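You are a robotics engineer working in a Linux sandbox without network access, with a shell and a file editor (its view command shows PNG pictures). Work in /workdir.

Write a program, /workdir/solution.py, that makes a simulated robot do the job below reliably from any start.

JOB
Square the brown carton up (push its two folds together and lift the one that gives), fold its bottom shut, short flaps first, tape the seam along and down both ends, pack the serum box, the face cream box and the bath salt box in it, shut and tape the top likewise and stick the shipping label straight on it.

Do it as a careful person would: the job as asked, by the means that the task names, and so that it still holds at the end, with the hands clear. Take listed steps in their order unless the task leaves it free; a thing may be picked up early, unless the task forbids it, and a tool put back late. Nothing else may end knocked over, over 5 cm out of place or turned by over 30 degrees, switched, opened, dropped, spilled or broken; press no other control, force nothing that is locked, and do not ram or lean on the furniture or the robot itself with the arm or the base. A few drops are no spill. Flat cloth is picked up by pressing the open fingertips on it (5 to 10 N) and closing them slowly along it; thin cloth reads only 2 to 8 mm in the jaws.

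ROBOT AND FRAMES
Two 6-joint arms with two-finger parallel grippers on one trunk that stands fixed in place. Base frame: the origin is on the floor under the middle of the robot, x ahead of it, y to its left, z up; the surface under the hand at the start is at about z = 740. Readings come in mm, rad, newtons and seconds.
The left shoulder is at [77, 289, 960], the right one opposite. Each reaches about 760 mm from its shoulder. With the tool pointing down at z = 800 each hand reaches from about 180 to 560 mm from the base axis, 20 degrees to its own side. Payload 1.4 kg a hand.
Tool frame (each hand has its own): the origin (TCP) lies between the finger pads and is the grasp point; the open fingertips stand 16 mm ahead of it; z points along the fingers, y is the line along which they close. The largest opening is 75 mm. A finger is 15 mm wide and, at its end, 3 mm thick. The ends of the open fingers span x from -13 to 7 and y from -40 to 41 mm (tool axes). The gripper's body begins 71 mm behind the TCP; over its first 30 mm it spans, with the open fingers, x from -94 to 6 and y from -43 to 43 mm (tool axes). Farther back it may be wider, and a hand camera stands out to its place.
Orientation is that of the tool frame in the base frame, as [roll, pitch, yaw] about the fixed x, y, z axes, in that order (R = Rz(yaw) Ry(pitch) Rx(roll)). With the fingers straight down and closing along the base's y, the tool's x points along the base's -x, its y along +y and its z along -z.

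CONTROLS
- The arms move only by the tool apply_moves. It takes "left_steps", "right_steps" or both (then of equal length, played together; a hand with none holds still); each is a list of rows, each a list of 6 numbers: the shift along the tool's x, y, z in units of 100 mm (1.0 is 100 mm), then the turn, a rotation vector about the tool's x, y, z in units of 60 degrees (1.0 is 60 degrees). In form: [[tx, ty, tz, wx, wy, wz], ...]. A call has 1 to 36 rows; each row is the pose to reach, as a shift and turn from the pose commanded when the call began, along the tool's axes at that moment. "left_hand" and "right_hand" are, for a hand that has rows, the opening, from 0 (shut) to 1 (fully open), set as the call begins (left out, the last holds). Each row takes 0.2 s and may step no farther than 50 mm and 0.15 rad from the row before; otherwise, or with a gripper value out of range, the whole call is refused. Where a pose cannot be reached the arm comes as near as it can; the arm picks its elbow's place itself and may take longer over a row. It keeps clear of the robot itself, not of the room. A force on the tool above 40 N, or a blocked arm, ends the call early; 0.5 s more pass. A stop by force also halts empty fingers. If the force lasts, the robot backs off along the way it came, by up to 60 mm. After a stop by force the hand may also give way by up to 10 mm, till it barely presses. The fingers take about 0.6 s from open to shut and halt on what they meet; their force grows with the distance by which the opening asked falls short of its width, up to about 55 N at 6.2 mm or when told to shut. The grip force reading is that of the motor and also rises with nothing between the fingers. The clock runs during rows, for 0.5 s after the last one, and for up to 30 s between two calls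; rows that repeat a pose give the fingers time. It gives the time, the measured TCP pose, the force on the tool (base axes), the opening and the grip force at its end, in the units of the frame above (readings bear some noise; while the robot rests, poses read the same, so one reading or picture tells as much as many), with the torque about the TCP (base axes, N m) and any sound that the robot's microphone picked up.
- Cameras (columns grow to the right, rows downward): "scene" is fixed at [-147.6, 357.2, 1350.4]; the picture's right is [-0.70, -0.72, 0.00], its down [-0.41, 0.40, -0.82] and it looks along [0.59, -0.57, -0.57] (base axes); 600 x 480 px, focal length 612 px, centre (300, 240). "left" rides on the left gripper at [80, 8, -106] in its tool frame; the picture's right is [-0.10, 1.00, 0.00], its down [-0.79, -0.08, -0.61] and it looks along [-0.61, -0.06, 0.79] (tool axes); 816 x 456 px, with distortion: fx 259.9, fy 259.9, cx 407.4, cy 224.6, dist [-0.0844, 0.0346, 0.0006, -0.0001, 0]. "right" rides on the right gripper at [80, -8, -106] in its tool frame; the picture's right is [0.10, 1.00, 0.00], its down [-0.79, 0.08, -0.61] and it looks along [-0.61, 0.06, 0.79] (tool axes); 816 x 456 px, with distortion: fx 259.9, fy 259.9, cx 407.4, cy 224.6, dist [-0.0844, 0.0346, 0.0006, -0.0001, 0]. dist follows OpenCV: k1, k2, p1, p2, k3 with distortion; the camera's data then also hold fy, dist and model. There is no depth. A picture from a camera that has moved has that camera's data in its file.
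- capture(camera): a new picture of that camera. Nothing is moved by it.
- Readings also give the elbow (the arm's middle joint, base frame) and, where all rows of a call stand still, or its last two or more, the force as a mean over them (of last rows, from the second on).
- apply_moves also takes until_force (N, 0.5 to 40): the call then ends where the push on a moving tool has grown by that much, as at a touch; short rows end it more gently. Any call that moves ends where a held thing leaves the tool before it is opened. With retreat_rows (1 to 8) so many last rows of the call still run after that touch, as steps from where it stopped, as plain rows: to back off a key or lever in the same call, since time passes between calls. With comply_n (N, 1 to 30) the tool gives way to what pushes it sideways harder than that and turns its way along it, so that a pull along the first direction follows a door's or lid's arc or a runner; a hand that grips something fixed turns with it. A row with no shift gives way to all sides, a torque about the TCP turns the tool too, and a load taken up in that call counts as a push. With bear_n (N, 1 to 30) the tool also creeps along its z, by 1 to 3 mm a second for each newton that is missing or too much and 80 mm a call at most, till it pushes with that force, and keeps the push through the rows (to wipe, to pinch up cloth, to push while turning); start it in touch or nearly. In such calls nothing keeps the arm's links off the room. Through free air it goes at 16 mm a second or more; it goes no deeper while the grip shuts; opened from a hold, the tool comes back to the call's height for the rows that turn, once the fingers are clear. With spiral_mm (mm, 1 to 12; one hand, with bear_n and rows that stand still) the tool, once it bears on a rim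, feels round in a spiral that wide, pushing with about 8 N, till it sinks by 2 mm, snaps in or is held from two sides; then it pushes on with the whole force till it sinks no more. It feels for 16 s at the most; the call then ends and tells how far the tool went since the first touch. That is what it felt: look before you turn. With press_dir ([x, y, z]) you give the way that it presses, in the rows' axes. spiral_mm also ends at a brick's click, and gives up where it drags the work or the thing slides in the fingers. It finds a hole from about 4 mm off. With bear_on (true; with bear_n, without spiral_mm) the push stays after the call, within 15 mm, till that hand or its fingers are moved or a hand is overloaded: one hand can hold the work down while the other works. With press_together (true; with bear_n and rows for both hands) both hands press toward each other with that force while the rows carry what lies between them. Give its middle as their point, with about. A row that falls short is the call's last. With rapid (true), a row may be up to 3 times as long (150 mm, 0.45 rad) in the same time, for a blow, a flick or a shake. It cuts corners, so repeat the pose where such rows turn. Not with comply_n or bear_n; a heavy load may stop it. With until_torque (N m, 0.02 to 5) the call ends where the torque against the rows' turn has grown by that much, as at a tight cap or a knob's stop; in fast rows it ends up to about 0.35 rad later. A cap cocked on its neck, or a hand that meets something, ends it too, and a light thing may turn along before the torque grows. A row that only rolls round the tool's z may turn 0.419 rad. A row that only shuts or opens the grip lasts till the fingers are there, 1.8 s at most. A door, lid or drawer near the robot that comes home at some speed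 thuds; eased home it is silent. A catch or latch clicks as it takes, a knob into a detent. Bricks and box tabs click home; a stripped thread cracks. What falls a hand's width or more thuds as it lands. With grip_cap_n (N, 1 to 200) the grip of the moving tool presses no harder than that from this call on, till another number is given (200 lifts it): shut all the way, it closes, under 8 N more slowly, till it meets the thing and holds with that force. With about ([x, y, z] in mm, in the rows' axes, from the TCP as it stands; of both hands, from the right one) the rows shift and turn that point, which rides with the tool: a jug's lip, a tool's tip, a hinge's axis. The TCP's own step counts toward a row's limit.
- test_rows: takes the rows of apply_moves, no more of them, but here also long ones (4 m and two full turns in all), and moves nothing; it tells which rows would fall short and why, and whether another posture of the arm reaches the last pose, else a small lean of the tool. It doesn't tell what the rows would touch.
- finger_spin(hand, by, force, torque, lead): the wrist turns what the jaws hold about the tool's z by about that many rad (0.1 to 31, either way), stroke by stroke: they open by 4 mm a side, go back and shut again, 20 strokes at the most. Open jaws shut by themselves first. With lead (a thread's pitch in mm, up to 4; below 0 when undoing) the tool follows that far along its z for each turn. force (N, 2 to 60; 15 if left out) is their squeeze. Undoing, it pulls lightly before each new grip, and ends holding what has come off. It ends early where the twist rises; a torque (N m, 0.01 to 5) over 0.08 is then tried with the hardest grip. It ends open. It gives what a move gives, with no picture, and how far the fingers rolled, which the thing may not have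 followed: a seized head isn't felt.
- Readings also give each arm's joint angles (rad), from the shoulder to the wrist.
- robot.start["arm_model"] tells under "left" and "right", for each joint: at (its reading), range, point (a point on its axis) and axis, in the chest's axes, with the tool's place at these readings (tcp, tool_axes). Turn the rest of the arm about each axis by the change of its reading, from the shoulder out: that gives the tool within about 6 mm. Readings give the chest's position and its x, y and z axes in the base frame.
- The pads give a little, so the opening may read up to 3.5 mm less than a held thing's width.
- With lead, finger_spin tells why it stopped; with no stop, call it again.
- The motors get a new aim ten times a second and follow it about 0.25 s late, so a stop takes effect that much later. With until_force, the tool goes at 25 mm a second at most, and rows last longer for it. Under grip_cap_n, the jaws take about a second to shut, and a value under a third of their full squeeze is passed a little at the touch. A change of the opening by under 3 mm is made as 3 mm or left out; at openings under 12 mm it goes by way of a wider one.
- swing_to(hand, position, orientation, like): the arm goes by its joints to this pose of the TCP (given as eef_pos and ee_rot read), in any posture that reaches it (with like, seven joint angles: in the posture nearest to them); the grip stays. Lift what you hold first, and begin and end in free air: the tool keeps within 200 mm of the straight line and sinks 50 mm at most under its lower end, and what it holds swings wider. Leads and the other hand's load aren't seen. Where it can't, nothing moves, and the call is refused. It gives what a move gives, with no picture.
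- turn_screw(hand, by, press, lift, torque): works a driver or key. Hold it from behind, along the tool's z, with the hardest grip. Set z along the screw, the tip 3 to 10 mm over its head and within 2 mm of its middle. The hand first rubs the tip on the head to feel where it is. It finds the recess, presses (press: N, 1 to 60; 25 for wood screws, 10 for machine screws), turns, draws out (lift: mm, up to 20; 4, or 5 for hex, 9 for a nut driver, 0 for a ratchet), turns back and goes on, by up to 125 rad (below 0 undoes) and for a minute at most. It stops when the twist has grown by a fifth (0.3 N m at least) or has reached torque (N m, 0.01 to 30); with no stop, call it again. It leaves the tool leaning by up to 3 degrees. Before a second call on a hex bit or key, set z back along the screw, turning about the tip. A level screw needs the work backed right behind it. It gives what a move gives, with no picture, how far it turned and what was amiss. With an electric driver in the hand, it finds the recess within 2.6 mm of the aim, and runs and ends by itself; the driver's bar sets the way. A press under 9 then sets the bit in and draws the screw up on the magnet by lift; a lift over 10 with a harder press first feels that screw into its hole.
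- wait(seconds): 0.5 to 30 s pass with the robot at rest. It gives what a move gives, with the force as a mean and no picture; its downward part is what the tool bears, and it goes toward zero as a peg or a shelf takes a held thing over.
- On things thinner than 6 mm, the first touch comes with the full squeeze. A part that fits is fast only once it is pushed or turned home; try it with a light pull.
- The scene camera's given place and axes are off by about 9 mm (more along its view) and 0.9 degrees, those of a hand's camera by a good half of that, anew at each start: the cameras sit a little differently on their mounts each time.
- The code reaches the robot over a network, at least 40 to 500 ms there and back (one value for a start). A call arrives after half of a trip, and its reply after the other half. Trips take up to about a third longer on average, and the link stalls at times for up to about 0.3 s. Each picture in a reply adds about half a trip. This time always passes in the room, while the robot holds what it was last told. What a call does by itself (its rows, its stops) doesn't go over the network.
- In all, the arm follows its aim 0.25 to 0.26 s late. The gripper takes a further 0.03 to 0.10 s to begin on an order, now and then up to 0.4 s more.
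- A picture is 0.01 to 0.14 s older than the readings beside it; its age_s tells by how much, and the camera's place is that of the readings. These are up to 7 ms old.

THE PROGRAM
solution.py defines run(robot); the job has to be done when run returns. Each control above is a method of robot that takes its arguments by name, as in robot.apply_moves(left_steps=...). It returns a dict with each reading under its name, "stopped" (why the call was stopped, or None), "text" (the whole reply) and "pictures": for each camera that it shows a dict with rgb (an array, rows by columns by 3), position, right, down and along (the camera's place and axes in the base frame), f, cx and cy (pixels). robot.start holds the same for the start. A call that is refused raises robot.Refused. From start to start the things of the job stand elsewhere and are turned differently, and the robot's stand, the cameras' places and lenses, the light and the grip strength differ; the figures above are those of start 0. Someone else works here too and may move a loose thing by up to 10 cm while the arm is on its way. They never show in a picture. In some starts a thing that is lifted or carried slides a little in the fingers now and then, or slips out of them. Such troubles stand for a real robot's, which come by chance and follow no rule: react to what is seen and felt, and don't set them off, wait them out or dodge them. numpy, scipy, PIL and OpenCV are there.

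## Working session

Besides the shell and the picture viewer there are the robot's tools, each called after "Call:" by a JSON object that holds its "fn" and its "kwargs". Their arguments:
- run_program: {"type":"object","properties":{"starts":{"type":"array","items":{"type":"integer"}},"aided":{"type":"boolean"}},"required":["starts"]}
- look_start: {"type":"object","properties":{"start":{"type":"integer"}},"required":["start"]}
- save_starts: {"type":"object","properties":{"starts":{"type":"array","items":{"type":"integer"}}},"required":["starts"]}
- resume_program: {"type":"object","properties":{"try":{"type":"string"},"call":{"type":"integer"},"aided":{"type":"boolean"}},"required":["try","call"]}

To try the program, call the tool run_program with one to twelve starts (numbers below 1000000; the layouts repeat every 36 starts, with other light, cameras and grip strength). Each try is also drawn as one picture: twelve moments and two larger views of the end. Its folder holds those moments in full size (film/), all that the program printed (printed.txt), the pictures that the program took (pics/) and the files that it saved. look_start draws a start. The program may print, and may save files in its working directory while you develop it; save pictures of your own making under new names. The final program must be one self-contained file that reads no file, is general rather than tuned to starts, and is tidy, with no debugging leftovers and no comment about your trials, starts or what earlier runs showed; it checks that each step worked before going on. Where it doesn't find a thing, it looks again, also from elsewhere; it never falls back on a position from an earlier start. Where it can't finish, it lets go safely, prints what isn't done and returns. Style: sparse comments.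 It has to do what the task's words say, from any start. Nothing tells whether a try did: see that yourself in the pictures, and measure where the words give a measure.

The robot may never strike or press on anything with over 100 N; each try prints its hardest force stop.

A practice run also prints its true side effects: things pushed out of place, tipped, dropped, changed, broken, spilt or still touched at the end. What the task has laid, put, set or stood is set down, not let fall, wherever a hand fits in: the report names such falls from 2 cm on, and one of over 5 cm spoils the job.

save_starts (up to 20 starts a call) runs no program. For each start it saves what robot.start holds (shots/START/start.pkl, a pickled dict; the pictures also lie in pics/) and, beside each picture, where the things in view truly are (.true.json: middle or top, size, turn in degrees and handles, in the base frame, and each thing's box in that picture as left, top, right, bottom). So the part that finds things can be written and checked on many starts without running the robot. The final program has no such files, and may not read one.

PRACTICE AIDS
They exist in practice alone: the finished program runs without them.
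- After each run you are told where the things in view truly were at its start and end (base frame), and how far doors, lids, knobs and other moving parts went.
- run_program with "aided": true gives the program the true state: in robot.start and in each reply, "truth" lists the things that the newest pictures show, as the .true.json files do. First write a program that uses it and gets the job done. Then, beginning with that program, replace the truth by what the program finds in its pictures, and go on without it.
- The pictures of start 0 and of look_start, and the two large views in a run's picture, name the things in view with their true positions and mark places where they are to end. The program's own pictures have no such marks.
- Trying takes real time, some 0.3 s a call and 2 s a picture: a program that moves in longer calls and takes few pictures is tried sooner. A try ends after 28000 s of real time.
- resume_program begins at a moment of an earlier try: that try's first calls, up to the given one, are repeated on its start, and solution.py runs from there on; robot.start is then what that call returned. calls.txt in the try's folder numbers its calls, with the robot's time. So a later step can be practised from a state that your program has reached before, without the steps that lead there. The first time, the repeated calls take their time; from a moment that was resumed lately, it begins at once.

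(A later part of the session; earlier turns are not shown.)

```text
truly, parts that move: brown carton left bottom flap turns from 90 (shut) to 0 (open) degrees: 0 at the start, -2.3 to 0 on the way, -1.4 at the end; brown carton front bottom flap turns from 90 (shut) to 0 (open) degrees: 0 at the start, 0 to 0.6 on the way, 0.6 at the end; brown carton left wall turns from 90 (shut) to 0 (open) degrees: 2 at the start, 2 to 135 on the way, 83.2 at the end; brown carton left top flap turns from 90 (shut) to 0 (open) degrees: 0 at the start, 0 to 5.3 on the way, 1.2 at the end; brown carton back bottom flap turns from 90 (shut) to 0 (open) degrees: 0 at the start, -14.5 to 1.5 on the way, 1.2 at the end; brown carton front top flap turns from 90 (shut) to 0 (open) degrees: 0 at the start, 0 to 1.3 on the way, 1.3 at the end; brown carton back wall turns from 90 (shut) to 0 (open) degrees: 178 at the start, 45 to 178 on the way, 96.8 at the end; brown carton back top flap turns from 90 (shut) to 0 (open) degrees: 0 at the start, -0.1 to 1.3 on the way, 1.3 at the end
, 0]
[108] t=264.8 gripped | l p=[298,379,979] e=[-2,-1,-1]/0 W=[0,0,0] o=0.0 | r p=[352,-152,922] e=[2,0,10]/4 W=[0,0,-3] o=3.1
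[109] t=270.0 stands | l p=[298,379,980] e=[-2,-1,0]/0 W=[0,0,0] o=0.0 | r p=[524,-122,1009] e=[22,13,36]/12 W=[-2,-4,-5] o=3.1
    way left l:reac1.7,trun8.0,othe4.9,room2.2
    way right r:reac1.6,trun4.7,othe1.6,room2.7
[114] t=277.4 track Carton [411, -227, -57, 2, -29, -11, 0, -5] err [-151, -142, -2, -5, -27, -11, -1, -6] 0.37 109
    TRUTH USED
    way right r:reac-0.9,trun7.2,flap0.8,room6.7
    RETRY the hand cannot get there
    way left l:reac1.4,trun8.0,othe6.5,room2.1
    way right r:reac3.7,trun5.7,othe1.5,room2.7
[119] t=284.4 track Carton [564, -85, -55, 7, -2, 1, -1, -1] err [2, 0, 0, 1, -1, 1, -1, -2] 0.85 51
    way right r:reac-0.5,trun7.0,flap0.9,room6.6
    RETRY the hand cannot get there
    way left l:reac1.4,trun8.0,othe6.3,room2.0
    way right r:reac3.7,trun5.8,othe1.4,room2.7
[124] t=290.5 track Carton [564, -85, -54, 8, -3, -6, 0, 0] err [2, 0, 1, 2, -1, -6, -1, -1] 0.82 51
    way right r:reac-0.5,trun7.1,flap0.9,room6.6
    RETRY the hand cannot get there
    way left l:reac1.4,trun8.0,othe6.0,room2.0
    way right r:reac3.8,trun6.6,othe1.3,room2.7
[129] t=296.9 track Carton [564, -86, -54, 7, -3, -1, 0, -1] err [2, -1, 1, 1, -1, -1, -1, -2] 0.79 53
    way right r:reac-0.5,trun7.1,flap0.9,room6.6
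    RETRY the hand cannot get there
    way left l:reac1.4,trun8.0,othe5.9,room2.0
    way right r:reac3.0,trun8.0,othe1.7,room2.5
[134] t=302.9 track Carton [566, -87, -54, 8, -3, -1, -9, -1] err [4, -2, 2, 1, -2, -1, -10, -2] 0.74 57
squaring the carton up failed: it did not work in several tries
[134] t=302.9 real=858 cpu=51    ===== letting go
[136] t=307.6 real=863 cpu=51    ===== setting the box down
[136] t=307.6 real=863 cpu=51    ===== laying the tape gun down
[136] t=307.6 real=863 cpu=51    ===== putting the tape gun back
    way right r:reac1.3,trun8.0,room10.0
[138] spot gun 25 [380, -675, 21] err [21.4, 2.4, 1.5] [0.59, 16.0, 0.23]
    TRUTH USED
[140] t=318.5 gun gripped | l p=[300,379,978] e=[0,-1,-2]/0 W=[0,0,2] o=69.9 | r p=[295,-719,761] e=[1,-1,-1]/0 W=[0,0,1] o=21.8
[147] spot gun 25 [519, -597, 30] err [14.0, -0.2, 0.1] [0.74, 25.0, 0.24]
    TRUTH USED
[147] t=328.6 real=913 cpu=52    ===== clearing the hands
not done: squaring the carton up, folding its bottom shut, taping its bottom, turning it upright, packing the boxes, folding its top shut, taping its top, sticking the label on

start 22: the program ran to its end; ended at 132 s after 64 calls; force stops 0; side effects: none; picture: runs/076_start22/film.png
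truly, at the start (base frame, mm): brown carton middle [469.0, -143.0, 742.0], turned -54.0 degrees; serum box middle [394.0, 191.0, 759.0], turned -93.0 degrees; brown carton inside top [433.0, -168.0, 818.0], turned -54.0 degrees; face cream box middle [477.0, 242.0, 760.0], turned -99.0 degrees; bath salt box middle [469.0, 122.0, 756.0], turned -96.0 degrees; shipping label middle [635.0, 152.0, 815.0], turned -85.0 degrees; brown carton left bottom flap middle [380.0, -163.0, 748.0], turned to 0.0 degrees (shut 90.0, open 0.0); brown carton front bottom flap middle [397.0, -194.0, 742.0], turned to 0.0 degrees (shut 90.0, open 0.0); brown carton left wall middle [449.0, -114.0, 748.0], turned to 2.0 degrees (shut 90.0, open 0.0); brown carton left top flap middle [518.0, -65.0, 748.0], turned to 0.0 degrees (shut 90.0, open 0.0); brown carton back bottom flap middle [484.0, -316.0, 751.0], turned to 0.0 degrees (shut 90.0, open 0.0); brown carton front top flap middle [541.0, -91.0, 742.0], turned to 0.0 degrees (shut 90.0, open 0.0); brown carton back wall middle [556.0, -265.0, 751.0], turned to 178.0 degrees (shut 90.0, open 0.0); brown carton back top flap middle [629.0, -213.0, 751.0], turned to 0.0 degrees (shut 90.0, open 0.0)
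truly, at the end (base frame, mm): brown carton middle [490.0, -148.0, 742.0], turned -71.0 degrees; serum box middle [394.0, 191.0, 759.0], turned -93.0 degrees; brown carton inside top [448.0, -163.0, 818.0], turned -71.0 degrees; face cream box middle [477.0, 242.0, 760.0], turned -99.0 degrees; bath salt box middle [469.0, 122.0, 756.0], turned -96.0 degrees; shipping label middle [635.0, 152.0, 815.0], turned -85.0 degrees; brown carton back bottom flap middle [454.0, -319.0, 751.0], turned to 0.0 degrees (shut 90.0, open 0.0); brown carton right bottom flap middle [469.0, -351.0, 744.0], turned to -0.0 degrees (shut 90.0, open 0.0); brown carton front bottom flap middle [406.0, -177.0, 742.0], turned to 0.0 degrees (shut 90.0, open 0.0); brown carton back wall middle [538.0, -290.0, 751.0], turned to 178.0 degrees (shut 90.0, open 0.0); brown carton left bottom flap middle [398.0, -142.0, 748.0], turned to 0.0 degrees (shut 90.0, open 0.0); red tape gun middle [523.0, -563.0, 769.0], turned -5.0 degrees; brown carton left wall middle [479.0, -115.0, 748.0], turned to 2.0 degrees (shut 90.0, open 0.0); brown carton back top flap middle [622.0, -262.0, 751.0], turned to 0.0 degrees (shut 90.0, open 0.0)
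truly, parts that move: brown carton left bottom flap turns from 90 (shut) to 0 (open) degrees: 0 at the start, 0 to 0 on the way, 0 at the end; brown carton front bottom flap turns from 90 (shut) to 0 (open) degrees: 0 at the start, 0 to 0 on the way, 0 at the end; brown carton left wall turns from 90 (shut) to 0 (open) degrees: 2 at the start, 2 to 2 on the way, 2 at the end; brown carton left top flap turns from 90 (shut) to 0 (open) degrees: 0 at the start, 0 to 0 on the way, 0 at the end; brown carton back bottom flap turns from 90 (shut) to 0 (open) degrees: 0 at the start, 0 to 0 on the way, 0 at the end; brown carton front top flap turns from 90 (shut) to 0 (open) degrees: 0 at the start, 0 to 0 on the way, 0 at the end; brown carton back wall turns from 90 (shut) to 0 (open) degrees: 178 at the start, 178 to 178 on the way, 178 at the end; brown carton back top flap turns from 90 (shut) to 0 (open) degrees: 0 at the start, 0 to 0 on the way, 0 at the end
 carton [468, -135, -54] [-0.1, -1.8, -0.4] [0.54, 872.0, 0.39]
    gun [539, -562, -4] [2.5, -1.9, 1.1] [0.47, 370.0, 1.29]
    label [632, 163, 7] [1.0, 0.1, 1.5] [0.59, 190.0, 1.3]
    serum box [389, 200, -92] [-0.7, 0.7, 0.3] [0.69, 147.0, 1.06]
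    bath salt box [466, 132, 86] [0.1, 0.2, 0.9] [0.71, 246.0, 1.25]
    face cream box [472, 252, -8] [-0.3, 0.7, -0.0] [0.7, 185.0, 1.19]
[28] t=37.9 real=227 cpu=35    ===== squaring the carton up
    parking [367.0, -641.7, 20.0] 1.6
    way right r:reac1.9,trun8.0,room10.0
[30] spot gun 25 [546, -565, -4] err [9.5, -4.8, 1.3] [0.67, 22.0, 0.68]
[32] t=76.5 gun gripped | l p=[299,380,979] e=[-1,0,-1]/0 W=[0,0,1] o=74.9 | r p=[476,-578,764] e=[6,-2,2]/1 W=[0,0,-1] o=21.7
[39] spot gun 25 [359, -646, 20] err [8.9, -6.1, 0.5] [0.74, 22.0, 0.69]
    stand [445.0, -180.0, -52.0] [171.0, 172.0, 178.3, 166.2, 158.3]
    flat [468.5, -135.3, -53.8] [480.0, -150.0, -74.0] 1.0
    lying [440.0, -180.0, -90.0] 1.2
    pair 116 l:reac2.5,trun7.9,room5.0,slop3.4 r:reac2.6,trun8.0,room4.9,slop3.0
[42] spot flat carton 25 [466, -135, -53] err [-2.8, -1.6, 0.3] [0.63, 96.0, 0.21]
    TRUTH USED
[44] t=98.9 dragged | l p=[435,-77,764] e=[1,6,-4]/1 W=[-1,-1,-5] o=0.0 | r p=[553,-353,766] e=[14,13,-1]/4 W=[-2,-2,-4] o=0.0
    way left l:reac2.0,trun8.0,othe4.7,room4.9
    way right r:reac1.8,trun2.6,othe1.7,room3.8
   # 47  right hand out of reach, approached as far as the arm can: row 7 (row 7: the arm would meet the other arm; short by 34.0 mm and 0.105 rad)
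squaring the carton up failed: a pose is out of reach
[48] t=106.2 real=375 cpu=39    ===== letting go
   # 50  right hand out of reach, approached as far as the arm can: row 2 (row 2: the arm would meet the other arm; short by 13.0 mm and 0.0 rad)
[52] t=110.8 real=384 cpu=39    ===== setting the box down
[52] t=110.8 real=384 cpu=39    ===== laying the tape gun down
[52] t=110.8 real=384 cpu=39    ===== putting the tape gun back
    way right r:reac1.9,trun8.0,room10.0
[54] spot gun 25 [360, -646, 20] err [9.2, -5.9, 0.1] [0.79, 20.0, 0.63]
[56] t=119.0 gun gripped | l p=[298,379,980] e=[-2,-1,0]/0 W=[0,0,-1] o=14.1 | r p=[296,-687,761] e=[1,0,-1]/0 W=[0,0,0] o=21.7
[63] spot gun 25 [536, -559, -4] err [8.8, -6.3, 0.6] [0.7, 19.0, 0.63]
[63] t=129.0 real=436 cpu=39    ===== clearing the hands
not done: squaring the carton up, folding its bottom shut, taping its bottom, turning it upright, packing the boxes, folding its top shut, taping its top, sticking the label on

start 23: the program ran to its end; ended at 511 s after 239 calls; force stops 0; side effects: none; picture: runs/076_start23/film.png
truly, at the start (base frame, mm): brown carton middle [335.0, -254.0, 742.0], turned -57.0 degrees; serum box middle [238.0, 44.0, 759.0], turned -89.0 degrees; brown carton inside top [298.0, -278.0, 818.0], turned -57.0 degrees; face cream box middle [399.0, 90.0, 760.0], turned -87.0 degrees; bath salt box middle [406.0, -37.0, 756.0], turned 45.0 degrees; shipping label middle [530.0, -1.0, 815.0], turned -69.0 degrees; brown carton left wall middle [316.0, -225.0, 748.0], turned to 2.0 degrees (shut 90.0, open 0.0); brown carton back wall middle [416.0, -380.0, 751.0], turned to 178.0 degrees (shut 90.0, open 0.0); brown carton front bottom flap middle [260.0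, -302.0, 742.0], turned to 0.0 degrees (shut 90.0, open 0.0); brown carton front top flap middle [410.0, -206.0, 742.0], turned to 0.0 degrees (shut 90.0, open 0.0); brown carton left bottom flap middle [245.0, -271.0, 748.0], turned to 0.0 degrees (shut 90.0, open 0.0); brown carton left top flap middle [387.0, -179.0, 748.0], turned to 0.0 degrees (shut 90.0, open 0.0); brown carton back bottom flap middle [341.0, -428.0, 751.0], turned to 0.0 degrees (shut 90.0, open 0.0); brown carton back top flap middle [491.0, -332.0, 751.0], turned to 0.0 degrees (shut 90.0, open 0.0); face oil bottle middle [600.0, 455.0, 777.0], turned -90.0 degrees; wrapped face soap middle [595.0, 540.0, 759.0], turned -90.0 degrees
truly, at the end (base frame, mm): brown carton middle [461.0, -136.0, 760.0], turned -87.0 degrees; serum box middle [238.0, 44.0, 759.0], turned -89.0 degrees; brown carton inside top [419.0, -145.0, 838.0], turned -87.0 degrees; face cream box middle [399.0, 90.0, 760.0], turned -87.0 degrees; bath salt box middle [346.0, -12.0, 756.0], turned -150.0 degrees; shipping label middle [496.0, 63.0, 815.0], turned -109.0 degrees; brown carton back bottom flap middle [380.0, -291.0, 759.0], turned to -0.4 degrees (shut 90.0, open 0.0); brown carton back wall middle [469.0, -286.0, 756.0], turned to 178.0 degrees (shut 90.0, open 0.0); brown carton front bottom flap middle [372.0, -141.0, 764.0], turned to 1.6 degrees (shut 90.0, open 0.0); brown carton left bottom flap middle [375.0, -106.0, 773.0], turned to -1.3 degrees (shut 90.0, open 0.0); brown carton back top flap middle [558.0, -281.0, 755.0], turned to -1.1 degrees (shut 90.0, open 0.0); face oil bottle middle [600.0, 455.0, 777.0], turned -90.0 degrees; brown carton left wall middle [459.0, -102.0, 770.0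], turned to 2.0 degrees (shut 90.0, open 0.0); wrapped face soap middle [595.0, 540.0, 759.0], turned -90.0 degrees; pink pyjama shorts middle [624.0, 245.0, 781.0], its own corners (two of the hem, then the upper outer ends) [[581.0, 263.0, 745.0], [585.0, 148.0, 745.0], [698.0, 141.0, 745.0], [725.0, 269.0, 747.0]], the middle of its top edge [650.0, 177.0, 745.0], 16% lying open; red tape gun middle [409.0, -697.0, 769.0], turned -1.0 degrees
truly, parts that move: brown carton left wall turns from 90 (shut) to 0 (open) degrees: 2 at the start, 2 to 2 on the way, 2 at the end; brown carton back wall turns from 90 (shut) to 0 (open) degrees: 178 at the start, 178 to 178 on the way, 178 at the end; brown carton front bottom flap turns from 90 (shut) to 0 (open) degrees: 0 at the start, 0 to 1.6 on the way, 1.6 at the end; brown carton front top flap turns from 90 (shut) to 0 (open) degrees: 0 at the start, 0 to 0.9 on the way, 0.9 at the end; brown carton left bottom flap turns from 90 (shut) to 0 (open) degrees: 0 at the start, -1.3 to 0 on the way, -1.3 at the end; brown carton left top flap turns from 90 (shut) to 0 (open) degrees: 0 at the start, -0.4 to 0 on the way, -0.4 at the end; brown carton back bottom flap turns from 90 (shut) to 0 (open) degrees: 0 at the start, -0.4 to 0 on the way, -0.4 at the end; brown carton back top flap turns from 90 (shut) to 0 (open) degrees: 0 at the start, -1.1 to 0 on the way, -1.1 at the end
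[2, 0, 2] 0.27 49 true None
[172] t=364.2 held | l p=[375,-103,849] e=[-31,43,-84]/18 W=[0,1,-1] o=25.5 | r p=[270,-741,843] e=[1,-1,1]/0 W=[0,0,0] o=21.7
[174] up roller 75 4 7 beta 92
[175] over roller 45 -48 -29 beta 88
    RETRY the tape does not take
    way left l:reac1.3,trun8.0,othe3.5,room3.9
    way right r:reac1.2,trun2.6,othe2.8,room4.1
    TRUE rim 760.0
[186] t=398.5 track Carton [420, -270, -88, 0, 87, 92, 91, 92] err None 0.48 160
[188] spot gun 25 [319, -712, 11] err [0.2, -3.0, 0.7] [0.7, 37.0, 0.33]
    TRUTH USED
[190] t=407.6 gun gripped | l p=[301,381,979] e=[1,1,-1]/0 W=[0,0,1] o=39.5 | r p=[268,-736,759] e=[0,-1,-3]/0 W=[0,0,1] o=21.7
    way left l:reac1.7,trun8.0,gun1.8,room5.5
    TRUE rim 760.0
[193] confirm [0, 0, 1] 0.48 41 true None
[195] t=417.4 held | l p=[378,-141,840] e=[-37,50,-93]/20 W=[0,0,-2] o=26.2 | r p=[269,-734,841] e=[1,1,-1]/0 W=[0,0,0] o=21.7
[197] up roller 72 -1 2 beta 92
[198] over roller 35 -47 -31 beta 90
    RETRY the tape does not take
    way left l:reac3.5,trun6.2,othe3.3,room3.2
    way right r:reac1.3,trun3.9,othe1.3,room4.4
    TRUE rim 760.0
[209] t=454.4 track Carton [433, -320, -96, 1, 87, 92, 89, 89] err None 0.45 138
[211] spot gun 25 [319, -706, 10] err [1.1, -3.8, 0.6] [0.66, 37.0, 0.33]
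    TRUTH USED
[213] t=465.4 gun gripped | l p=[298,378,980] e=[-2,-2,0]/0 W=[0,0,0] o=40.3 | r p=[267,-729,760] e=[1,0,-2]/0 W=[-1,1,1] o=21.7
    way left l:reac-1.8,trun8.0,gun1.9,room4.1
    RETRY the hand cannot get there
    way left l:reac3.1,trun6.0,othe2.0,room3.3
    way right r:reac1.5,trun1.5,othe3.2,room3.6
    TRUE rim 760.0
[225] t=483.9 track Carton [400, -287, -87, 2, 87, 92, 87, 89] err None 0.44 134
taping its bottom failed: it did not work in several tries
[225] t=483.9 real=1286 cpu=58    ===== letting go
[227] t=488.4 real=1292 cpu=58    ===== setting the box down
[227] t=488.4 real=1292 cpu=58    ===== laying the tape gun down
[227] t=488.4 real=1292 cpu=58    ===== putting the tape gun back
    way right r:reac1.5,trun8.0,room10.0
[229] spot gun 25 [318, -699, 10] err [2.4, 0.5, 1.4] [0.71, 22.0, 0.73]
[231] t=498.1 gun gripped | l p=[298,378,980] e=[-2,-2,0]/0 W=[0,0,0] o=68.0 | r p=[248,-730,759] e=[1,-1,-3]/0 W=[0,0,1] o=21.7
[238] spot gun 25 [411, -699, -1] err [5.8, -1.9, 0.2] [0.62, 25.0, 0.75]
[238] t=508.0 real=1331 cpu=58    ===== clearing the hands
not done: taping its bottom, turning it upright, packing the boxes, folding its top shut, taping its top, sticking the label on

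start 30: the program ran to its end; ended at 373 s after 214 calls; force stops 0; side effects: none; picture: runs/076_start30/film.png
truly, at the start (base frame, mm): brown carton middle [394.0, -6.0, 742.0], turned -91.0 degrees; serum box middle [321.0, 291.0, 759.0], turned 89.0 degrees; brown carton inside top [350.0, -5.0, 818.0], turned -91.0 degrees; face cream box middle [415.0, 295.0, 760.0], turned -89.0 degrees; bath salt box middle [412.0, 183.0, 756.0], turned 152.0 degrees; shipping label middle [576.0, 180.0, 815.0], turned -110.0 degrees; brown carton front bottom flap middle [305.0, -4.0, 742.0], turned to 0.0 degrees (shut 90.0, open 0.0); brown carton left bottom flap middle [310.0, 31.0, 748.0], turned to 0.0 degrees (shut 90.0, open 0.0); brown carton back bottom flap middle [302.0, -154.0, 751.0], turned to 0.0 degrees (shut 90.0, open 0.0); brown carton right bottom flap middle [305.0, -189.0, 744.0], turned to -0.0 degrees (shut 90.0, open 0.0); brown carton left wall middle [395.0, 29.0, 748.0], turned to 2.0 degrees (shut 90.0, open 0.0); brown carton back wall middle [391.0, -156.0, 751.0], turned to 178.0 degrees (shut 90.0, open 0.0); brown carton right wall middle [390.0, -191.0, 744.0], turned to 2.0 degrees (shut 90.0, open 0.0); brown carton front top flap middle [483.0, -8.0, 742.0], turned to 0.0 degrees (shut 90.0, open 0.0); brown carton left top flap middle [480.0, 27.0, 748.0], turned to 0.0 degrees (shut 90.0, open 0.0); brown carton back top flap middle [480.0, -158.0, 751.0], turned to 0.0 degrees (shut 90.0, open 0.0)
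truly, at the end (base frame, mm): brown carton middle [252.0, -420.0, 866.0], turned -37.0 degrees; serum box middle [321.0, 291.0, 759.0], turned 89.0 degrees; brown carton inside top [298.0, -358.0, 911.0], turned -37.0 degrees; face cream box middle [415.0, 295.0, 760.0], turned -89.0 degrees; bath salt box middle [412.0, 183.0, 756.0], turned 153.0 degrees; shipping label middle [576.0, 180.0, 815.0], turned -110.0 degrees; brown carton front bottom flap middle [261.0, -408.0, 953.0], turned to 21.8 degrees (shut 90.0, open 0.0); brown carton back bottom flap middle [349.0, -302.0, 955.0], turned to 2.4 degrees (shut 90.0, open 0.0); brown carton right bottom flap middle [361.0, -404.0, 910.0], turned to 95.3 degrees (shut 90.0, open 0.0); brown carton left bottom flap middle [241.0, -317.0, 907.0], turned to 99.2 degrees (shut 90.0, open 0.0); brown carton back wall middle [350.0, -301.0, 866.0], turned to 92.6 degrees (shut 90.0, open 0.0); brown carton right wall middle [390.0, -428.0, 866.0], turned to 87.4 degrees (shut 90.0, open 0.0); brown carton left wall middle [212.0, -293.0, 866.0], turned to 87.4 degrees (shut 90.0, open 0.0); brown carton front top flap middle [253.0, -419.0, 778.0], turned to 1.1 degrees (shut 90.0, open 0.0); brown carton back top flap middle [350.0, -301.0, 778.0], turned to -0.7 degrees (shut 90.0, open 0.0); brown carton right top flap middle [390.0, -427.0, 782.0], turned to 0.9 degrees (shut 90.0, open 0.0)
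truly, parts that move: brown carton front bottom flap turns from 90 (shut) to 0 (open) degrees: 0 at the start, -41.5 to 53.3 on the way, 21.8 at the end; brown carton left bottom flap turns from 90 (shut) to 0 (open) degrees: 0 at the start, 0 to 170.5 on the way, 99.2 at the end; brown carton back bottom flap turns from 90 (shut) to 0 (open) degrees: 0 at the start, -24.5 to 25.3 on the way, 2.4 at the end; brown carton right bottom flap turns from 90 (shut) to 0 (open) degrees: -0 at the start, -0.7 to 162.5 on the way, 95.3 at the end; brown carton left wall turns from 90 (shut) to 0 (open) degrees: 2 at the start, 2 to 135 on the way, 87.4 at the end; brown carton back wall turns from 90 (shut) to 0 (open) degrees: 178 at the start, 45 to 178 on the way, 92.6 at the end; brown carton right wall turns from 90 (shut) to 0 (open) degrees: 2 at the start, 2 to 135 on the way, 87.4 at the end; brown carton front top flap turns from 90 (shut) to 0 (open) degrees: 0 at the start, 0 to 8.3 on the way, 1.1 at the end
ay left l:reac3.1,trun4.3,othe2.0,room1.7
    way right r:reac0.9,trun4.1,othe1.0,room1.4
[182] t=328.4 track Carton [335, -319, -38, 2, 98, 95, -8, -4] err [-1, -2, 0, -1, -1, -1, -1, 3] 0.74 111
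    pair 102 l:reac-0.4,trun0.8,flap0.2,room4.8 r:reac1.1,trun8.0,flap1.0,room2.9
    RETRY the hands cannot get there
    way left l:reac3.1,trun3.9,othe2.0,room1.9
    way right r:reac0.9,trun4.1,othe1.0,room1.3
[187] t=333.6 track Carton [339, -317, -38, 4, 97, 93, -10, -8] err [3, 0, 0, 1, -2, -3, -3, -2] 0.62 109
    pair 34 l:reac3.1,trun3.8,slop1.3,cart2.0,room7.2 r:reac1.3,trun1.7,slop2.1,cart3.6,room7.2
[190] confirm [-2, -1, -1] 0.71 43 true [-3, 0, 0]
[192] t=341.0 13 {'B': (18,3.4),'F': (18,3.0)} | l p=[363,-240,980] e=[-5,-3,-1]/1 W=[-2,-2,-1] o=0.0 | r p=[279,-358,991] e=[4,4,0]/2 W=[1,2,1] o=0.0
[193] t=342.1 34 {'B': (30,4.5),'F': (34,3.0)} | l p=[359,-254,980] e=[4,0,5]/2 W=[-2,-2,-3] o=0.0 | r p=[290,-346,982] e=[0,-3,-2]/1 W=[1,2,0] o=0.0
[194] t=343.0 46 {'B': (38,6.4),'F': (43,3.8)} | l p=[353,-262,978] e=[5,0,9]/1 W=[-2,-4,-4] o=0.0 | r p=[295,-341,974] e=[-2,-6,-3]/2 W=[2,3,-1] o=0.0
[195] t=343.9 55 {'B': (82,3.0),'F': (60,3.0)} | l p=[324,-267,938] e=[-19,0,-25]/5 W=[-2,-1,-1] o=0.0 | r p=[303,-330,964] e=[1,0,-5]/1 W=[1,1,1] o=0.0
[196] t=345.1 88 {'B': (92,3.9),'F': (92,3.0)} | l p=[327,-270,931] e=[0,6,-4]/2 W=[0,-3,-3] o=0.0 | r p=[316,-321,934] e=[0,0,-4]/1 W=[0,0,0] o=0.0
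    way left l:reac3.6,trun6.3,othe3.1,room2.0
    way right r:reac1.4,trun2.3,othe2.2,room1.6
[200] t=349.6 track Carton [301, -371, -37, 4, 99, 96, 27, 47] err [-2, -6, 3, 1, 0, 1, 5, 44] 0.61 110
    TRUTH USED
folding its bottom shut failed: it did not work in several tries
[200] t=349.6 real=1087 cpu=61    ===== letting go
[202] t=353.6 real=1093 cpu=61    ===== setting the box down
[202] t=353.6 real=1093 cpu=61    ===== laying the tape gun down
[202] t=353.6 real=1093 cpu=61    ===== putting the tape gun back
    way right r:reac2.3,trun8.0,room10.0
[204] spot gun 25 [328, -573, 32] err [1.9, -2.9, 0.2] [0.75, 13.0, 0.53]
    TRUTH USED
[206] t=360.7 gun gripped | l p=[297,380,980] e=[-3,0,0]/0 W=[0,0,0] o=14.1 | r p=[287,-612,760] e=[-2,2,-2]/0 W=[0,1,1] o=21.8
[213] spot gun 25 [505, -477, 19] err [0.5, -3.1, 0.1] [0.77, 13.0, 0.41]
    TRUTH USED
[213] t=370.2 real=1133 cpu=62    ===== clearing the hands
not done: folding its bottom shut, taping its bottom, turning it upright, packing the boxes, folding its top shut, taping its top, sticking the label on

start 32: the program ran to its end; ended at 250 s after 114 calls; force stops 0; side effects: none; picture: runs/076_start32/film.png
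truly, at the start (base frame, mm): serum box middle [446.0, 137.0, 759.0], turned -79.0 degrees; brown carton inside top [510.0, -87.0, 818.0], turned -108.0 degrees; face cream box middle [520.0, 235.0, 760.0], turned -90.0 degrees; bath salt box middle [552.0, 143.0, 756.0], turned -25.0 degrees; shipping label middle [649.0, 160.0, 815.0], turned -90.0 degrees; brown carton back bottom flap middle [422.0, -216.0, 751.0], turned to 0.0 degrees (shut 90.0, open 0.0); brown carton front bottom flap middle [468.0, -73.0, 742.0], turned to 0.0 degrees (shut 90.0, open 0.0); brown carton left bottom flap middle [482.0, -41.0, 748.0], turned to 0.0 degrees (shut 90.0, open 0.0); brown carton right bottom flap middle [415.0, -251.0, 744.0], turned to -0.0 degrees (shut 90.0, open 0.0); brown carton back wall middle [506.0, -243.0, 751.0], turned to 178.0 degrees (shut 90.0, open 0.0); brown carton left wall middle [563.0, -67.0, 748.0], turned to 2.0 degrees (shut 90.0, open 0.0); brown carton right wall middle [496.0, -277.0, 744.0], turned to 2.0 degrees (shut 90.0, open 0.0); brown carton back top flap middle [591.0, -270.0, 751.0], turned to 0.0 degrees (shut 90.0, open 0.0); label feeder middle [675.0, 160.0, 777.0], turned -90.0 degrees; brown carton front top flap middle [637.0, -127.0, 742.0], turned to 0.0 degrees (shut 90.0, open 0.0); brown carton left top flap middle [644.0, -93.0, 748.0], turned to 0.0 degrees (shut 90.0, open 0.0)
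truly, at the end (base frame, mm): brown carton middle [502.0, -62.0, 742.0], turned -73.0 degrees; serum box middle [436.0, 153.0, 759.0], turned -77.0 degrees; brown carton inside top [459.0, -75.0, 819.0], turned -73.0 degrees; face cream box middle [520.0, 235.0, 760.0], turned -90.0 degrees; bath salt box middle [555.0, 151.0, 756.0], turned -17.0 degrees; shipping label middle [649.0, 160.0, 815.0], turned -90.0 degrees; brown carton right bottom flap middle [475.0, -264.0, 745.0], turned to 1.1 degrees (shut 90.0, open 0.0); brown carton back bottom flap middle [461.0, -232.0, 752.0], turned to -1.0 degrees (shut 90.0, open 0.0); red tape gun middle [545.0, -518.0, 769.0], turned -1.0 degrees; brown carton right wall middle [556.0, -239.0, 744.0], turned to 2.0 degrees (shut 90.0, open 0.0); brown carton back wall middle [546.0, -206.0, 751.0], turned to 178.0 degrees (shut 90.0, open 0.0); brown carton front bottom flap middle [417.0, -88.0, 742.0], turned to -0.0 degrees (shut 90.0, open 0.0); brown carton left bottom flap middle [410.0, -54.0, 748.0], turned to 0.4 degrees (shut 90.0, open 0.0); brown carton back top flap middle [631.0, -179.0, 751.0], turned to -0.4 degrees (shut 90.0, open 0.0)
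truly, parts that move: brown carton back bottom flap turns from 90 (shut) to 0 (open) degrees: 0 at the start, -4.2 to 0 on the way, -1 at the end; brown carton front bottom flap turns from 90 (shut) to 0 (open) degrees: 0 at the start, -0.7 to 0 on the way, -0 at the end; brown carton left bottom flap turns from 90 (shut) to 0 (open) degrees: 0 at the start, 0 to 1 on the way, 0.4 at the end; brown carton right bottom flap turns from 90 (shut) to 0 (open) degrees: -0 at the start, -0 to 4.4 on the way, 1.1 at the end; brown carton back wall turns from 90 (shut) to 0 (open) degrees: 178 at the start, 177.9 to 178 on the way, 178 at the end; brown carton left wall turns from 90 (shut) to 0 (open) degrees: 2 at the start, 2 to 2.1 on the way, 2 at the end; brown carton right wall turns from 90 (shut) to 0 (open) degrees: 2 at the start, 2 to 2.1 on the way, 2 at the end; brown carton back top flap turns from 90 (shut) to 0 (open) degrees: 0 at the start, -0.6 to 0 on the way, -0.4 at the end
, 3, -5] err None 0.41 150
    TRUE lying False
[80] t=165.7 track Lying [510, -200, -80, 56, 5, -4, 19, -24] err None 0.37 195
    way left l:reac4.0,trun4.2,room1.7
    way right r:reac2.3,trun5.3,room4.3
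    TRUE lying False
[83] confirm [3, -1, -2] 0.33 33 true None
[85] t=177.5 touch | l p=[383,-17,764] e=[3,-12,8]/3 W=[1,-2,-5] o=0.0 | r p=[419,-276,897] e=[-1,4,-2]/1 W=[0,0,1] o=0.0
[86] t=178.8 eased | l p=[383,-17,764] e=[3,-12,9]/3 W=[1,-2,-4] o=0.0 | r p=[415,-263,895] e=[-4,14,-5]/3 W=[-1,1,0] o=0.0
[87] t=180.6 99 | l p=[383,-16,763] e=[4,-11,8]/2 W=[0,0,-4] o=0.0 | r p=[408,-203,900] e=[-2,10,-3]/2 W=[0,0,0] o=0.0
[89] t=184.5 136 | l p=[361,124,908] e=[0,0,2]/0 W=[0,-1,-1] o=0.0 | r p=[395,-124,852] e=[-2,4,-6]/1 W=[0,0,-1] o=0.0
    way left l:reac1.5,trun7.9,othe5.1,room3.3
    way right r:reac1.3,trun4.2,othe1.7,room3.4
    TRUE lying False
[94] t=215.2 track Lying [428, -64, -92, 7, 3, 2, 2, 14] err None 0.44 143
    TRUE lying False
[94] t=215.2 track Lying [419, -148, -74, 13, 10, -4, 5, -3] err None 0.41 141
    TRUE lying False
[94] t=215.2 track Lying [459, -163, -92, 35, -24, 10, -9, 1] err None 0.42 173
    TRUE lying False
[94] t=215.2 track Lying [449, -77, -77, 55, 15, -27, 0, -4] err None 0.4 158
    way left l:reac3.6,trun7.6,room0.1
    way right r:reac2.1,trun5.1,room7.0
    TRUE lying False
[97] confirm [-13, -5, -2] 0.46 32 true None
    way left l:reac1.6,trun7.1,othe6.6,room3.3
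    way right r:reac1.7,trun5.0,othe1.3,room3.3
    TRUE lying False
[100] t=226.9 track Lying [427, -50, -92, 7, 3, 17, -4, 12] err None 0.44 141
    MOVED the carton has moved
squaring the carton up failed: it did not work in several tries
[100] t=226.9 real=660 cpu=57    ===== letting go
[102] t=231.0 real=666 cpu=57    ===== setting the box down
[102] t=231.0 real=666 cpu=57    ===== laying the tape gun down
[102] t=231.0 real=666 cpu=57    ===== putting the tape gun back
    way right r:reac2.1,trun8.0,room10.0
[104] spot gun 25 [412, -615, 30] err [10.1, 2.4, 0.6] [0.72, 17.0, 0.53]
    TRUTH USED
[106] t=238.1 gun gripped | l p=[301,380,979] e=[1,0,-1]/0 W=[0,0,1] o=13.9 | r p=[365,-660,762] e=[2,-1,0]/1 W=[0,1,0] o=21.8
[113] spot gun 25 [536, -532, -4] err [5.9, -5.9, -1.4] [0.7, 16.0, 0.55]
    TRUTH USED
[113] t=247.4 real=718 cpu=57    ===== clearing the hands
not done: squaring the carton up, folding its bottom shut, taping its bottom, turning it upright, packing the boxes, folding its top shut, taping its top, sticking the label on
```

```bash
cd /workdir; sort -k2 -n w/mem.txt | tail -2
sed -n 1,200p runs/076_start1/printed.txt | grep -v "^    way" | cut -c1-210 | sed -n 9,125p
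```

```text
14:39:58 2475 11.13
14:40:18 2509 10.96
[28] t=33.5 real=203 cpu=37    ===== squaring the carton up
    parking [355.0, -615.3, 30.0] 2.3
[30] spot gun 25 [475, -532, 16] err [3.1, 0.3, 0.8] [0.69, 22.0, 0.69]
[32] t=70.8 gun gripped | l p=[299,379,980] e=[-1,-1,0]/0 W=[0,0,0] o=75.0 | r p=[427,-562,760] e=[0,1,-2]/0 W=[-1,0,1] o=21.8
[39] spot gun 25 [351, -617, 30] err [3.7, -3.5, 0.7] [0.69, 25.0, 0.6]
    TRUTH USED
    stand [445.0, -180.0, -52.0] [154.2, 143.3, 123.5, 108.5, 100.4]
    flat [479.2, -167.8, -113.0] [455.0, -175.0, -74.0] 1.1
    lying [440.0, -180.0, -90.0] 1.2
    restow bath salt box left [505.0, 135.0, 60.0]
[41] spot bath salt box 25 [487, 99, 76] err [-1.1, 3.5, 0.5] [0.93, 15.0, 0.84]
[43] t=91.0 grip | l p=[489,102,768] e=[1,3,-1]/0 W=[0,0,0] o=49.6 | r p=[297,-379,979] e=[-3,1,-1]/0 W=[0,0,1] o=45.9
[47] t=95.8 down | l p=[502,137,767] e=[-3,2,-2]/1 W=[0,0,-2] o=49.6 | r p=[297,-378,979] e=[-3,2,-1]/0 W=[0,0,1] o=45.9
    pair 92 l:reac1.9,trun7.2,room5.8,slop2.8 r:reac2.2,trun7.1,room3.8,slop3.1
[52] spot flat carton 25 [475, -169, -113] err [-4.9, -3.0, 0.7] [0.53, 91.0, 0.24]
    TRUTH USED
[54] t=107.1 dragged | l p=[441,-139,765] e=[-2,2,-2]/1 W=[0,-1,-6] o=0.0 | r p=[490,-388,764] e=[-28,2,-3]/6 W=[3,0,-6] o=0.0
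[58] spot flat carton 130 [455, -170, -84] err [-1.4, -1.2, 0.2] [0.68, 127.0, 0.37]
[61] spot flat carton 25 [457, -175, -82] err [1.1, -5.9, 1.5] [0.63, 71.0, 0.11]
    TRUTH USED
[63] t=119.4 touch | l p=[440,-35,754] e=[-3,15,0]/4 W=[2,-9,-8] o=0.0 | r p=[475,-415,754] e=[-7,15,-5]/3 W=[0,2,1] o=0.0
[64] t=120.6 8 | l p=[440,-33,755] e=[1,1,1]/0 W=[1,-8,-6] o=0.0 | r p=[473,-411,762] e=[-1,4,-3]/1 W=[-1,7,2] o=0.0
[65] t=121.7 11 | l p=[440,-35,756] e=[1,0,2]/0 W=[1,-11,-7] o=0.0 | r p=[472,-409,774] e=[-2,6,0]/1 W=[-1,10,1] o=0.0
[66] t=122.8 15 | l p=[439,-36,756] e=[0,-1,2]/1 W=[2,-15,-7] o=0.0 | r p=[474,-408,778] e=[-1,8,3]/2 W=[-1,13,-1] o=0.0
[67] t=123.8 19 | l p=[440,-37,757] e=[0,-2,3]/1 W=[2,-19,-7] o=0.0 | r p=[474,-405,781] e=[-1,10,6]/2 W=[-2,17,-2] o=0.0
[68] t=124.9 23 | l p=[440,-38,758] e=[0,-3,3]/1 W=[2,-22,-7] o=0.0 | r p=[474,-404,781] e=[-1,12,6]/2 W=[-2,21,-1] o=0.0
[69] t=126.0 27 | l p=[440,-40,759] e=[1,-5,5]/1 W=[3,-26,-8] o=0.0 | r p=[474,-398,792] e=[-1,17,14]/3 W=[-1,24,-5] o=0.0
[70] t=127.5 eased | l p=[441,-33,755] e=[1,2,1]/0 W=[0,-4,-5] o=0.0 | r p=[478,-409,797] e=[-1,3,2]/0 W=[-1,4,-1] o=0.0
[71] t=130.3 99 | l p=[440,-33,755] e=[0,2,0]/0 W=[0,-2,-5] o=0.0 | r p=[459,-247,902] e=[-2,-4,-1]/1 W=[0,3,-1] o=0.0
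[73] t=134.5 136 | l p=[423,94,903] e=[-3,0,-1]/0 W=[0,0,1] o=0.0 | r p=[450,-150,851] e=[-2,8,-7]/1 W=[0,0,-1] o=0.0
[78] t=149.6 track Lying [391, -174, -88, -7, 4, -4, -5, 3] err [-49, -106, 0, -60, 3, -4, -6, 3] 0.5 120
    TRUTH USED
[81] confirm [-1, 0, 1] 0.59 41 true [0, 0, 0]
[83] t=157.8 touch | l p=[437,53,756] e=[0,1,1]/1 W=[0,-5,-5] o=0.0 | r p=[438,-304,844] e=[-2,-1,-2]/0 W=[0,1,1] o=0.0
[84] t=159.2 eased | l p=[438,53,756] e=[1,1,0]/1 W=[0,-5,-4] o=0.0 | r p=[438,-301,846] e=[-1,1,-2]/0 W=[-1,4,0] o=0.0
[85] t=161.5 99 | l p=[438,54,756] e=[1,2,0]/2 W=[0,-3,-4] o=0.0 | r p=[431,-176,908] e=[-5,-18,5]/4 W=[1,5,-3] o=0.0
[87] t=165.7 136 | l p=[432,183,905] e=[-2,1,0]/0 W=[0,0,0] o=0.0 | r p=[432,-69,864] e=[-2,5,6]/1 W=[1,0,-5] o=0.0
[92] t=188.4 track Lying [441, -85, -88, 12, 2, -1, 0, -4] err [-1, -1, 0, 1, 1, -1, 0, -4] 0.78 150
[95] confirm [2, 1, 0] 0.78 29 true [1, 1, 0]
[97] t=196.7 touch | l p=[433,41,756] e=[-2,5,0]/2 W=[1,-6,-7] o=0.0 | r p=[439,-226,900] e=[-1,4,-2]/0 W=[0,0,1] o=0.0
[98] t=198.2 eased | l p=[433,31,756] e=[-2,-4,1]/1 W=[0,-4,-3] o=0.0 | r p=[438,-215,899] e=[-3,12,-3]/2 W=[0,1,-1] o=0.0
[99] t=199.8 99 | l p=[432,32,756] e=[-3,-3,0]/1 W=[0,-2,-3] o=0.0 | r p=[428,-181,897] e=[-10,-6,-6]/3 W=[1,3,0] o=0.0
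[101] t=204.3 136 | l p=[432,163,907] e=[1,-3,1]/0 W=[0,0,0] o=0.0 | r p=[433,-94,859] e=[-2,-4,0]/1 W=[1,1,-3] o=0.0
[106] t=234.9 track Lying [446, -83, -89, -2, -1, -3, -4, -1] err [1, 0, 0, 0, -1, -3, -4, -1] 0.74 167
[108] confirm [-5, -1, 0] 0.79 48 true [-1, 0, 0]
[110] t=245.2 gripped | l p=[301,379,978] e=[1,-1,-2]/0 W=[-1,0,2] o=0.0 | r p=[343,-87,921] e=[3,-2,9]/3 W=[-2,0,-2] o=3.1
[111] t=250.2 stands | l p=[300,379,978] e=[0,-1,-2]/0 W=[0,0,2] o=0.0 | r p=[511,-134,988] e=[9,1,14]/4 W=[-1,-1,-3] o=2.8
[116] t=257.0 track Carton [437, -147, -53, 5, -3, -6, 0, -2] err [-4, 2, 0, -10, -3, -6, -1, -1] 0.6 88
    TRUTH USED
[118] confirm [-2, 2, 0] 0.97 16 true [0, 0, 0]
[121] t=269.4 shifted | l p=[296,381,980] e=[-4,1,0]/0 W=[0,0,0] o=0.0 | r p=[403,-252,960] e=[0,-1,-2]/0 W=[-1,0,1] o=2.8
[126] t=275.3 track Carton [452, -182, -53, 15, 0, 0, -3, 1] err [1, 6, -1, 7, 0, 0, -4, 2] 0.57 99
    TRUTH USED
[126] t=275.3 real=847 cpu=49    ===== folding its bottom shut
    pair 49 l:reac3.0,trun8.0,slop1.2,cart1.7,room6.8 r:reac1.2,trun6.0,slop1.5,cart2.2,room8.0
[129] confirm [1, 2, 0] 0.86 39 true [0, 0, 0]
[130] t=283.0 spread | l p=[533,-126,988] e=[-2,-5,14]/2 W=[4,3,-2] o=0.0 | r p=[359,-241,981] e=[4,4,2]/1 W=[-4,-3,-1] o=0.0
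[134] t=287.8 track Carton [445, -193, -56, -1, 2, -4, -7, -12] err [-1, -2, 1, -4, 1, -4, 0, -1] 0.67 97
    pair 123 l:reac2.0,trun5.2,flap1.8,room4.8 r:reac1.3,trun8.0,flap1.8,room4.8
[137] confirm [2, -2, 0] 0.61 127 true [1, 2, -1]
[138] t=298.2 in | l p=[356,-126,889] e=[2,-4,1]/1 W=[0,0,-2] o=75.0 | r p=[474,-305,893] e=[-4,1,5]/1 W=[1,-1,-4] o=75.0
   # 139 stopped in row 1 (right hand): the held thing left the tool; the commanded pose is now the measured one
    RETRY stopped in row 1 (right hand): the held thing left the tool; the commanded pose is now the measured one
[146] t=308.1 track Carton [432, -172, -59, 0, 3, 3, -9, -7] err [0, 13, 0, -2, -90, -88, -2, 4] 0.59 108
    TRUTH USED
    pair 36 l:reac2.3,trun7.7,slop1.3,cart1.7,room5.2 r:reac3.2,trun3.0,slop2.0,cart3.4,room7.2
[149] confirm [-2, 0, 0] 0.65 59 true [0, 0, 0]
[151] t=315.4 13 {'B': (14,4.7),'F': (16,3.7)} | l p=[481,-114,978] e=[-1,2,-6]/1 W=[-4,-2,0] o=0.0 | r p=[361,-210,991] e=[3,-1,-1]/0 W=[3,2,1] o=0.0
[152] t=316.5 30 {'B': (21,6.9),'F': (21,6.6)} | l p=[476,-119,979] e=[10,7,-1]/2 W=[-5,-3,-2] o=0.0 | r p=[362,-208,981] e=[-12,-8,-6]/3 W=[5,3,-2] o=0.0
[153] t=317.4 37 {'B': (31,8.5),'F': (30,8.7)} | l p=[469,-124,974] e=[8,5,-2]/1 W=[-6,-4,-3] o=0.0 | r p=[369,-202,977] e=[-10,-6,-5]/3 W=[6,4,-3] o=0.0
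[154] t=318.3 46 {'B': (61,6.2),'F': (48,6.8)} | l p=[438,-140,966] e=[-15,-7,-5]/3 W=[-4,-1,-4] o=0.0 | r p=[383,-194,969] e=[-4,-3,-7]/2 W=[5,3,-3] o=0.0
[155] t=319.4 71 {'B': (81,5.3),'F': (67,8.1)} | l p=[424,-142,945] e=[-14,-4,-6]/3 W=[-1,0,-5] o=0.0 | r p=[413,-182,962] e=[10,5,8]/3 W=[2,1,-7] o=0.0
[156] t=320.7 88 {'B': (84,6.2),'F': (72,11.0)} | l p=[426,-141,939] e=[-3,-2,4]/1 W=[0,0,-6] o=0.0 | r p=[416,-181,955] e=[7,6,17]/4 W=[3,1,-13] o=0.0
[157] t=321.6 88 {'B': (86,6.7),'F': (74,11.0)} | l p=[426,-141,937] e=[-4,-2,2]/1 W=[0,0,-6] o=0.0 | r p=[416,-181,953] e=[7,6,15]/3 W=[3,1,-15] o=0.0
[158] t=322.5 88 {'B': (87,7.1),'F': (74,11.0)} | l p=[426,-140,935] e=[-4,-2,1]/0 W=[0,0,-7] o=0.0 | r p=[416,-180,953] e=[7,8,15]/3 W=[3,1,-15] o=0.0
[159] t=323.3 88 {'B': (89,7.1),'F': (75,11.0)} | l p=[427,-140,934] e=[-3,-1,-1]/0 W=[-1,0,-7] o=0.0 | r p=[417,-180,952] e=[8,7,14]/3 W=[3,1,-15] o=0.0
[160] t=324.2 88 {'B': (90,7.1),'F': (76,11.0)} | l p=[428,-138,933] e=[-2,0,-2]/1 W=[-1,0,-7] o=0.0 | r p=[417,-180,951] e=[8,7,13]/3 W=[3,1,-14] o=0.0
[161] t=325.1 88 {'B': (90,6.9),'F': (76,11.0)} | l p=[427,-139,933] e=[-2,0,-2]/1 W=[-1,1,-6] o=0.0 | r p=[417,-180,951] e=[8,8,13]/3 W=[2,1,-14] o=0.0
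[162] t=325.9 88 {'B': (90,6.7),'F': (76,11.0)} | l p=[427,-139,933] e=[-2,0,-2]/1 W=[-1,0,-6] o=0.0 | r p=[417,-180,951] e=[8,8,13]/3 W=[2,1,-14] o=0.0
[166] t=330.2 track Carton [465, -166, -48, 1, 94, 92, 32, 42] err [2, -5, 0, -1, 0, 1, 2, -1] 0.76 115
[166] t=330.2 real=994 cpu=54    ===== taping its bottom
[168] spot gun 25 [351, -616, 30] err [3.4, -3.2, 1.2] [0.73, 39.0, 0.45]
    TRUTH USED
[170] t=340.6 gun gripped | l p=[298,380,981] e=[-2,0,1]/0 W=[0,0,0] o=0.0 | r p=[309,-655,761] e=[2,0,-1]/1 W=[-1,1,1] o=21.8
[173] confirm [-1, 4, 0] 0.71 33 true [-4, 3, 0]
[175] t=349.1 held | l p=[415,-87,927] e=[2,22,-8]/6 W=[-1,-4,-15] o=26.3 | r p=[309,-653,844] e=[1,2,2]/1 W=[0,0,0] o=21.8
[177] up roller 113 10 7 beta 86
[178] over roller 104 -4 9 beta 81
    RETRY the tape does not take
   # 182 stopped in row 21 (right hand): the held thing left the tool; the commanded pose is now the measured one heard: thud
taping its bottom failed: stopped in row 21 (right hand): the held thing left the tool; the commanded pose is now the measured one
[183] t=372.3 real=1129 cpu=55    ===== letting go
[185] t=375.0 real=1135 cpu=55    ===== setting the box down
[185] t=375.0 real=1135 cpu=55    ===== laying the tape gun down
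[189] spot gun 130 [553, -678, 151] err [-143.3, 17.4, 79.1] [0.13, 38.0, 0.12]
[191] spot gun 200 [623, -675, -104] err [-72.4, 20.6, -176.3] [0.26, 27.0, 0.14]
[193] spot gun 400 [628, -775, 173] err [-66.0, -79.7, 101.1] [0.31, 39.0, 0.48]
    TRUTH USED
[193] t=385.2 real=1167 cpu=57    ===== putting the tape gun back
    RETRY the hand cannot get there
[196] spot gun 25 [654, -684, 66] err None [0.67, 14.0, 0.33]
[198] spot gun 130 [697, -705, 45] err [6.4, -9.0, -26.1] [0.36, 47.0, 0.38]
    TRUTH USED
    RETRY the hand cannot get there
[201] spot gun 25 [688, -696, 55] err [-3.4, 0.4, -15.8] [0.29, 49.0, 0.35]
    TRUTH USED
    RETRY the hand cannot get there
[204] spot gun 25 [674, -680, 66] err [-14.3, 15.5, -4.8] [0.3, 49.0, 0.36]
    TRUTH USED
    RETRY the hand cannot get there
[207] spot gun 25 [690, -685, 56] err [2.4, 11.7, -14.9] [0.29, 49.0, 0.35]
    TRUTH USED
putting the tape gun back failed: it did not work in several tries
[207] t=402.6 real=1206 cpu=58    ===== clearing the hands
not done: taping its bottom, turning it upright, packing the boxes, folding its top shut, taping its top, sticking the label on, putting the tape gun back
```

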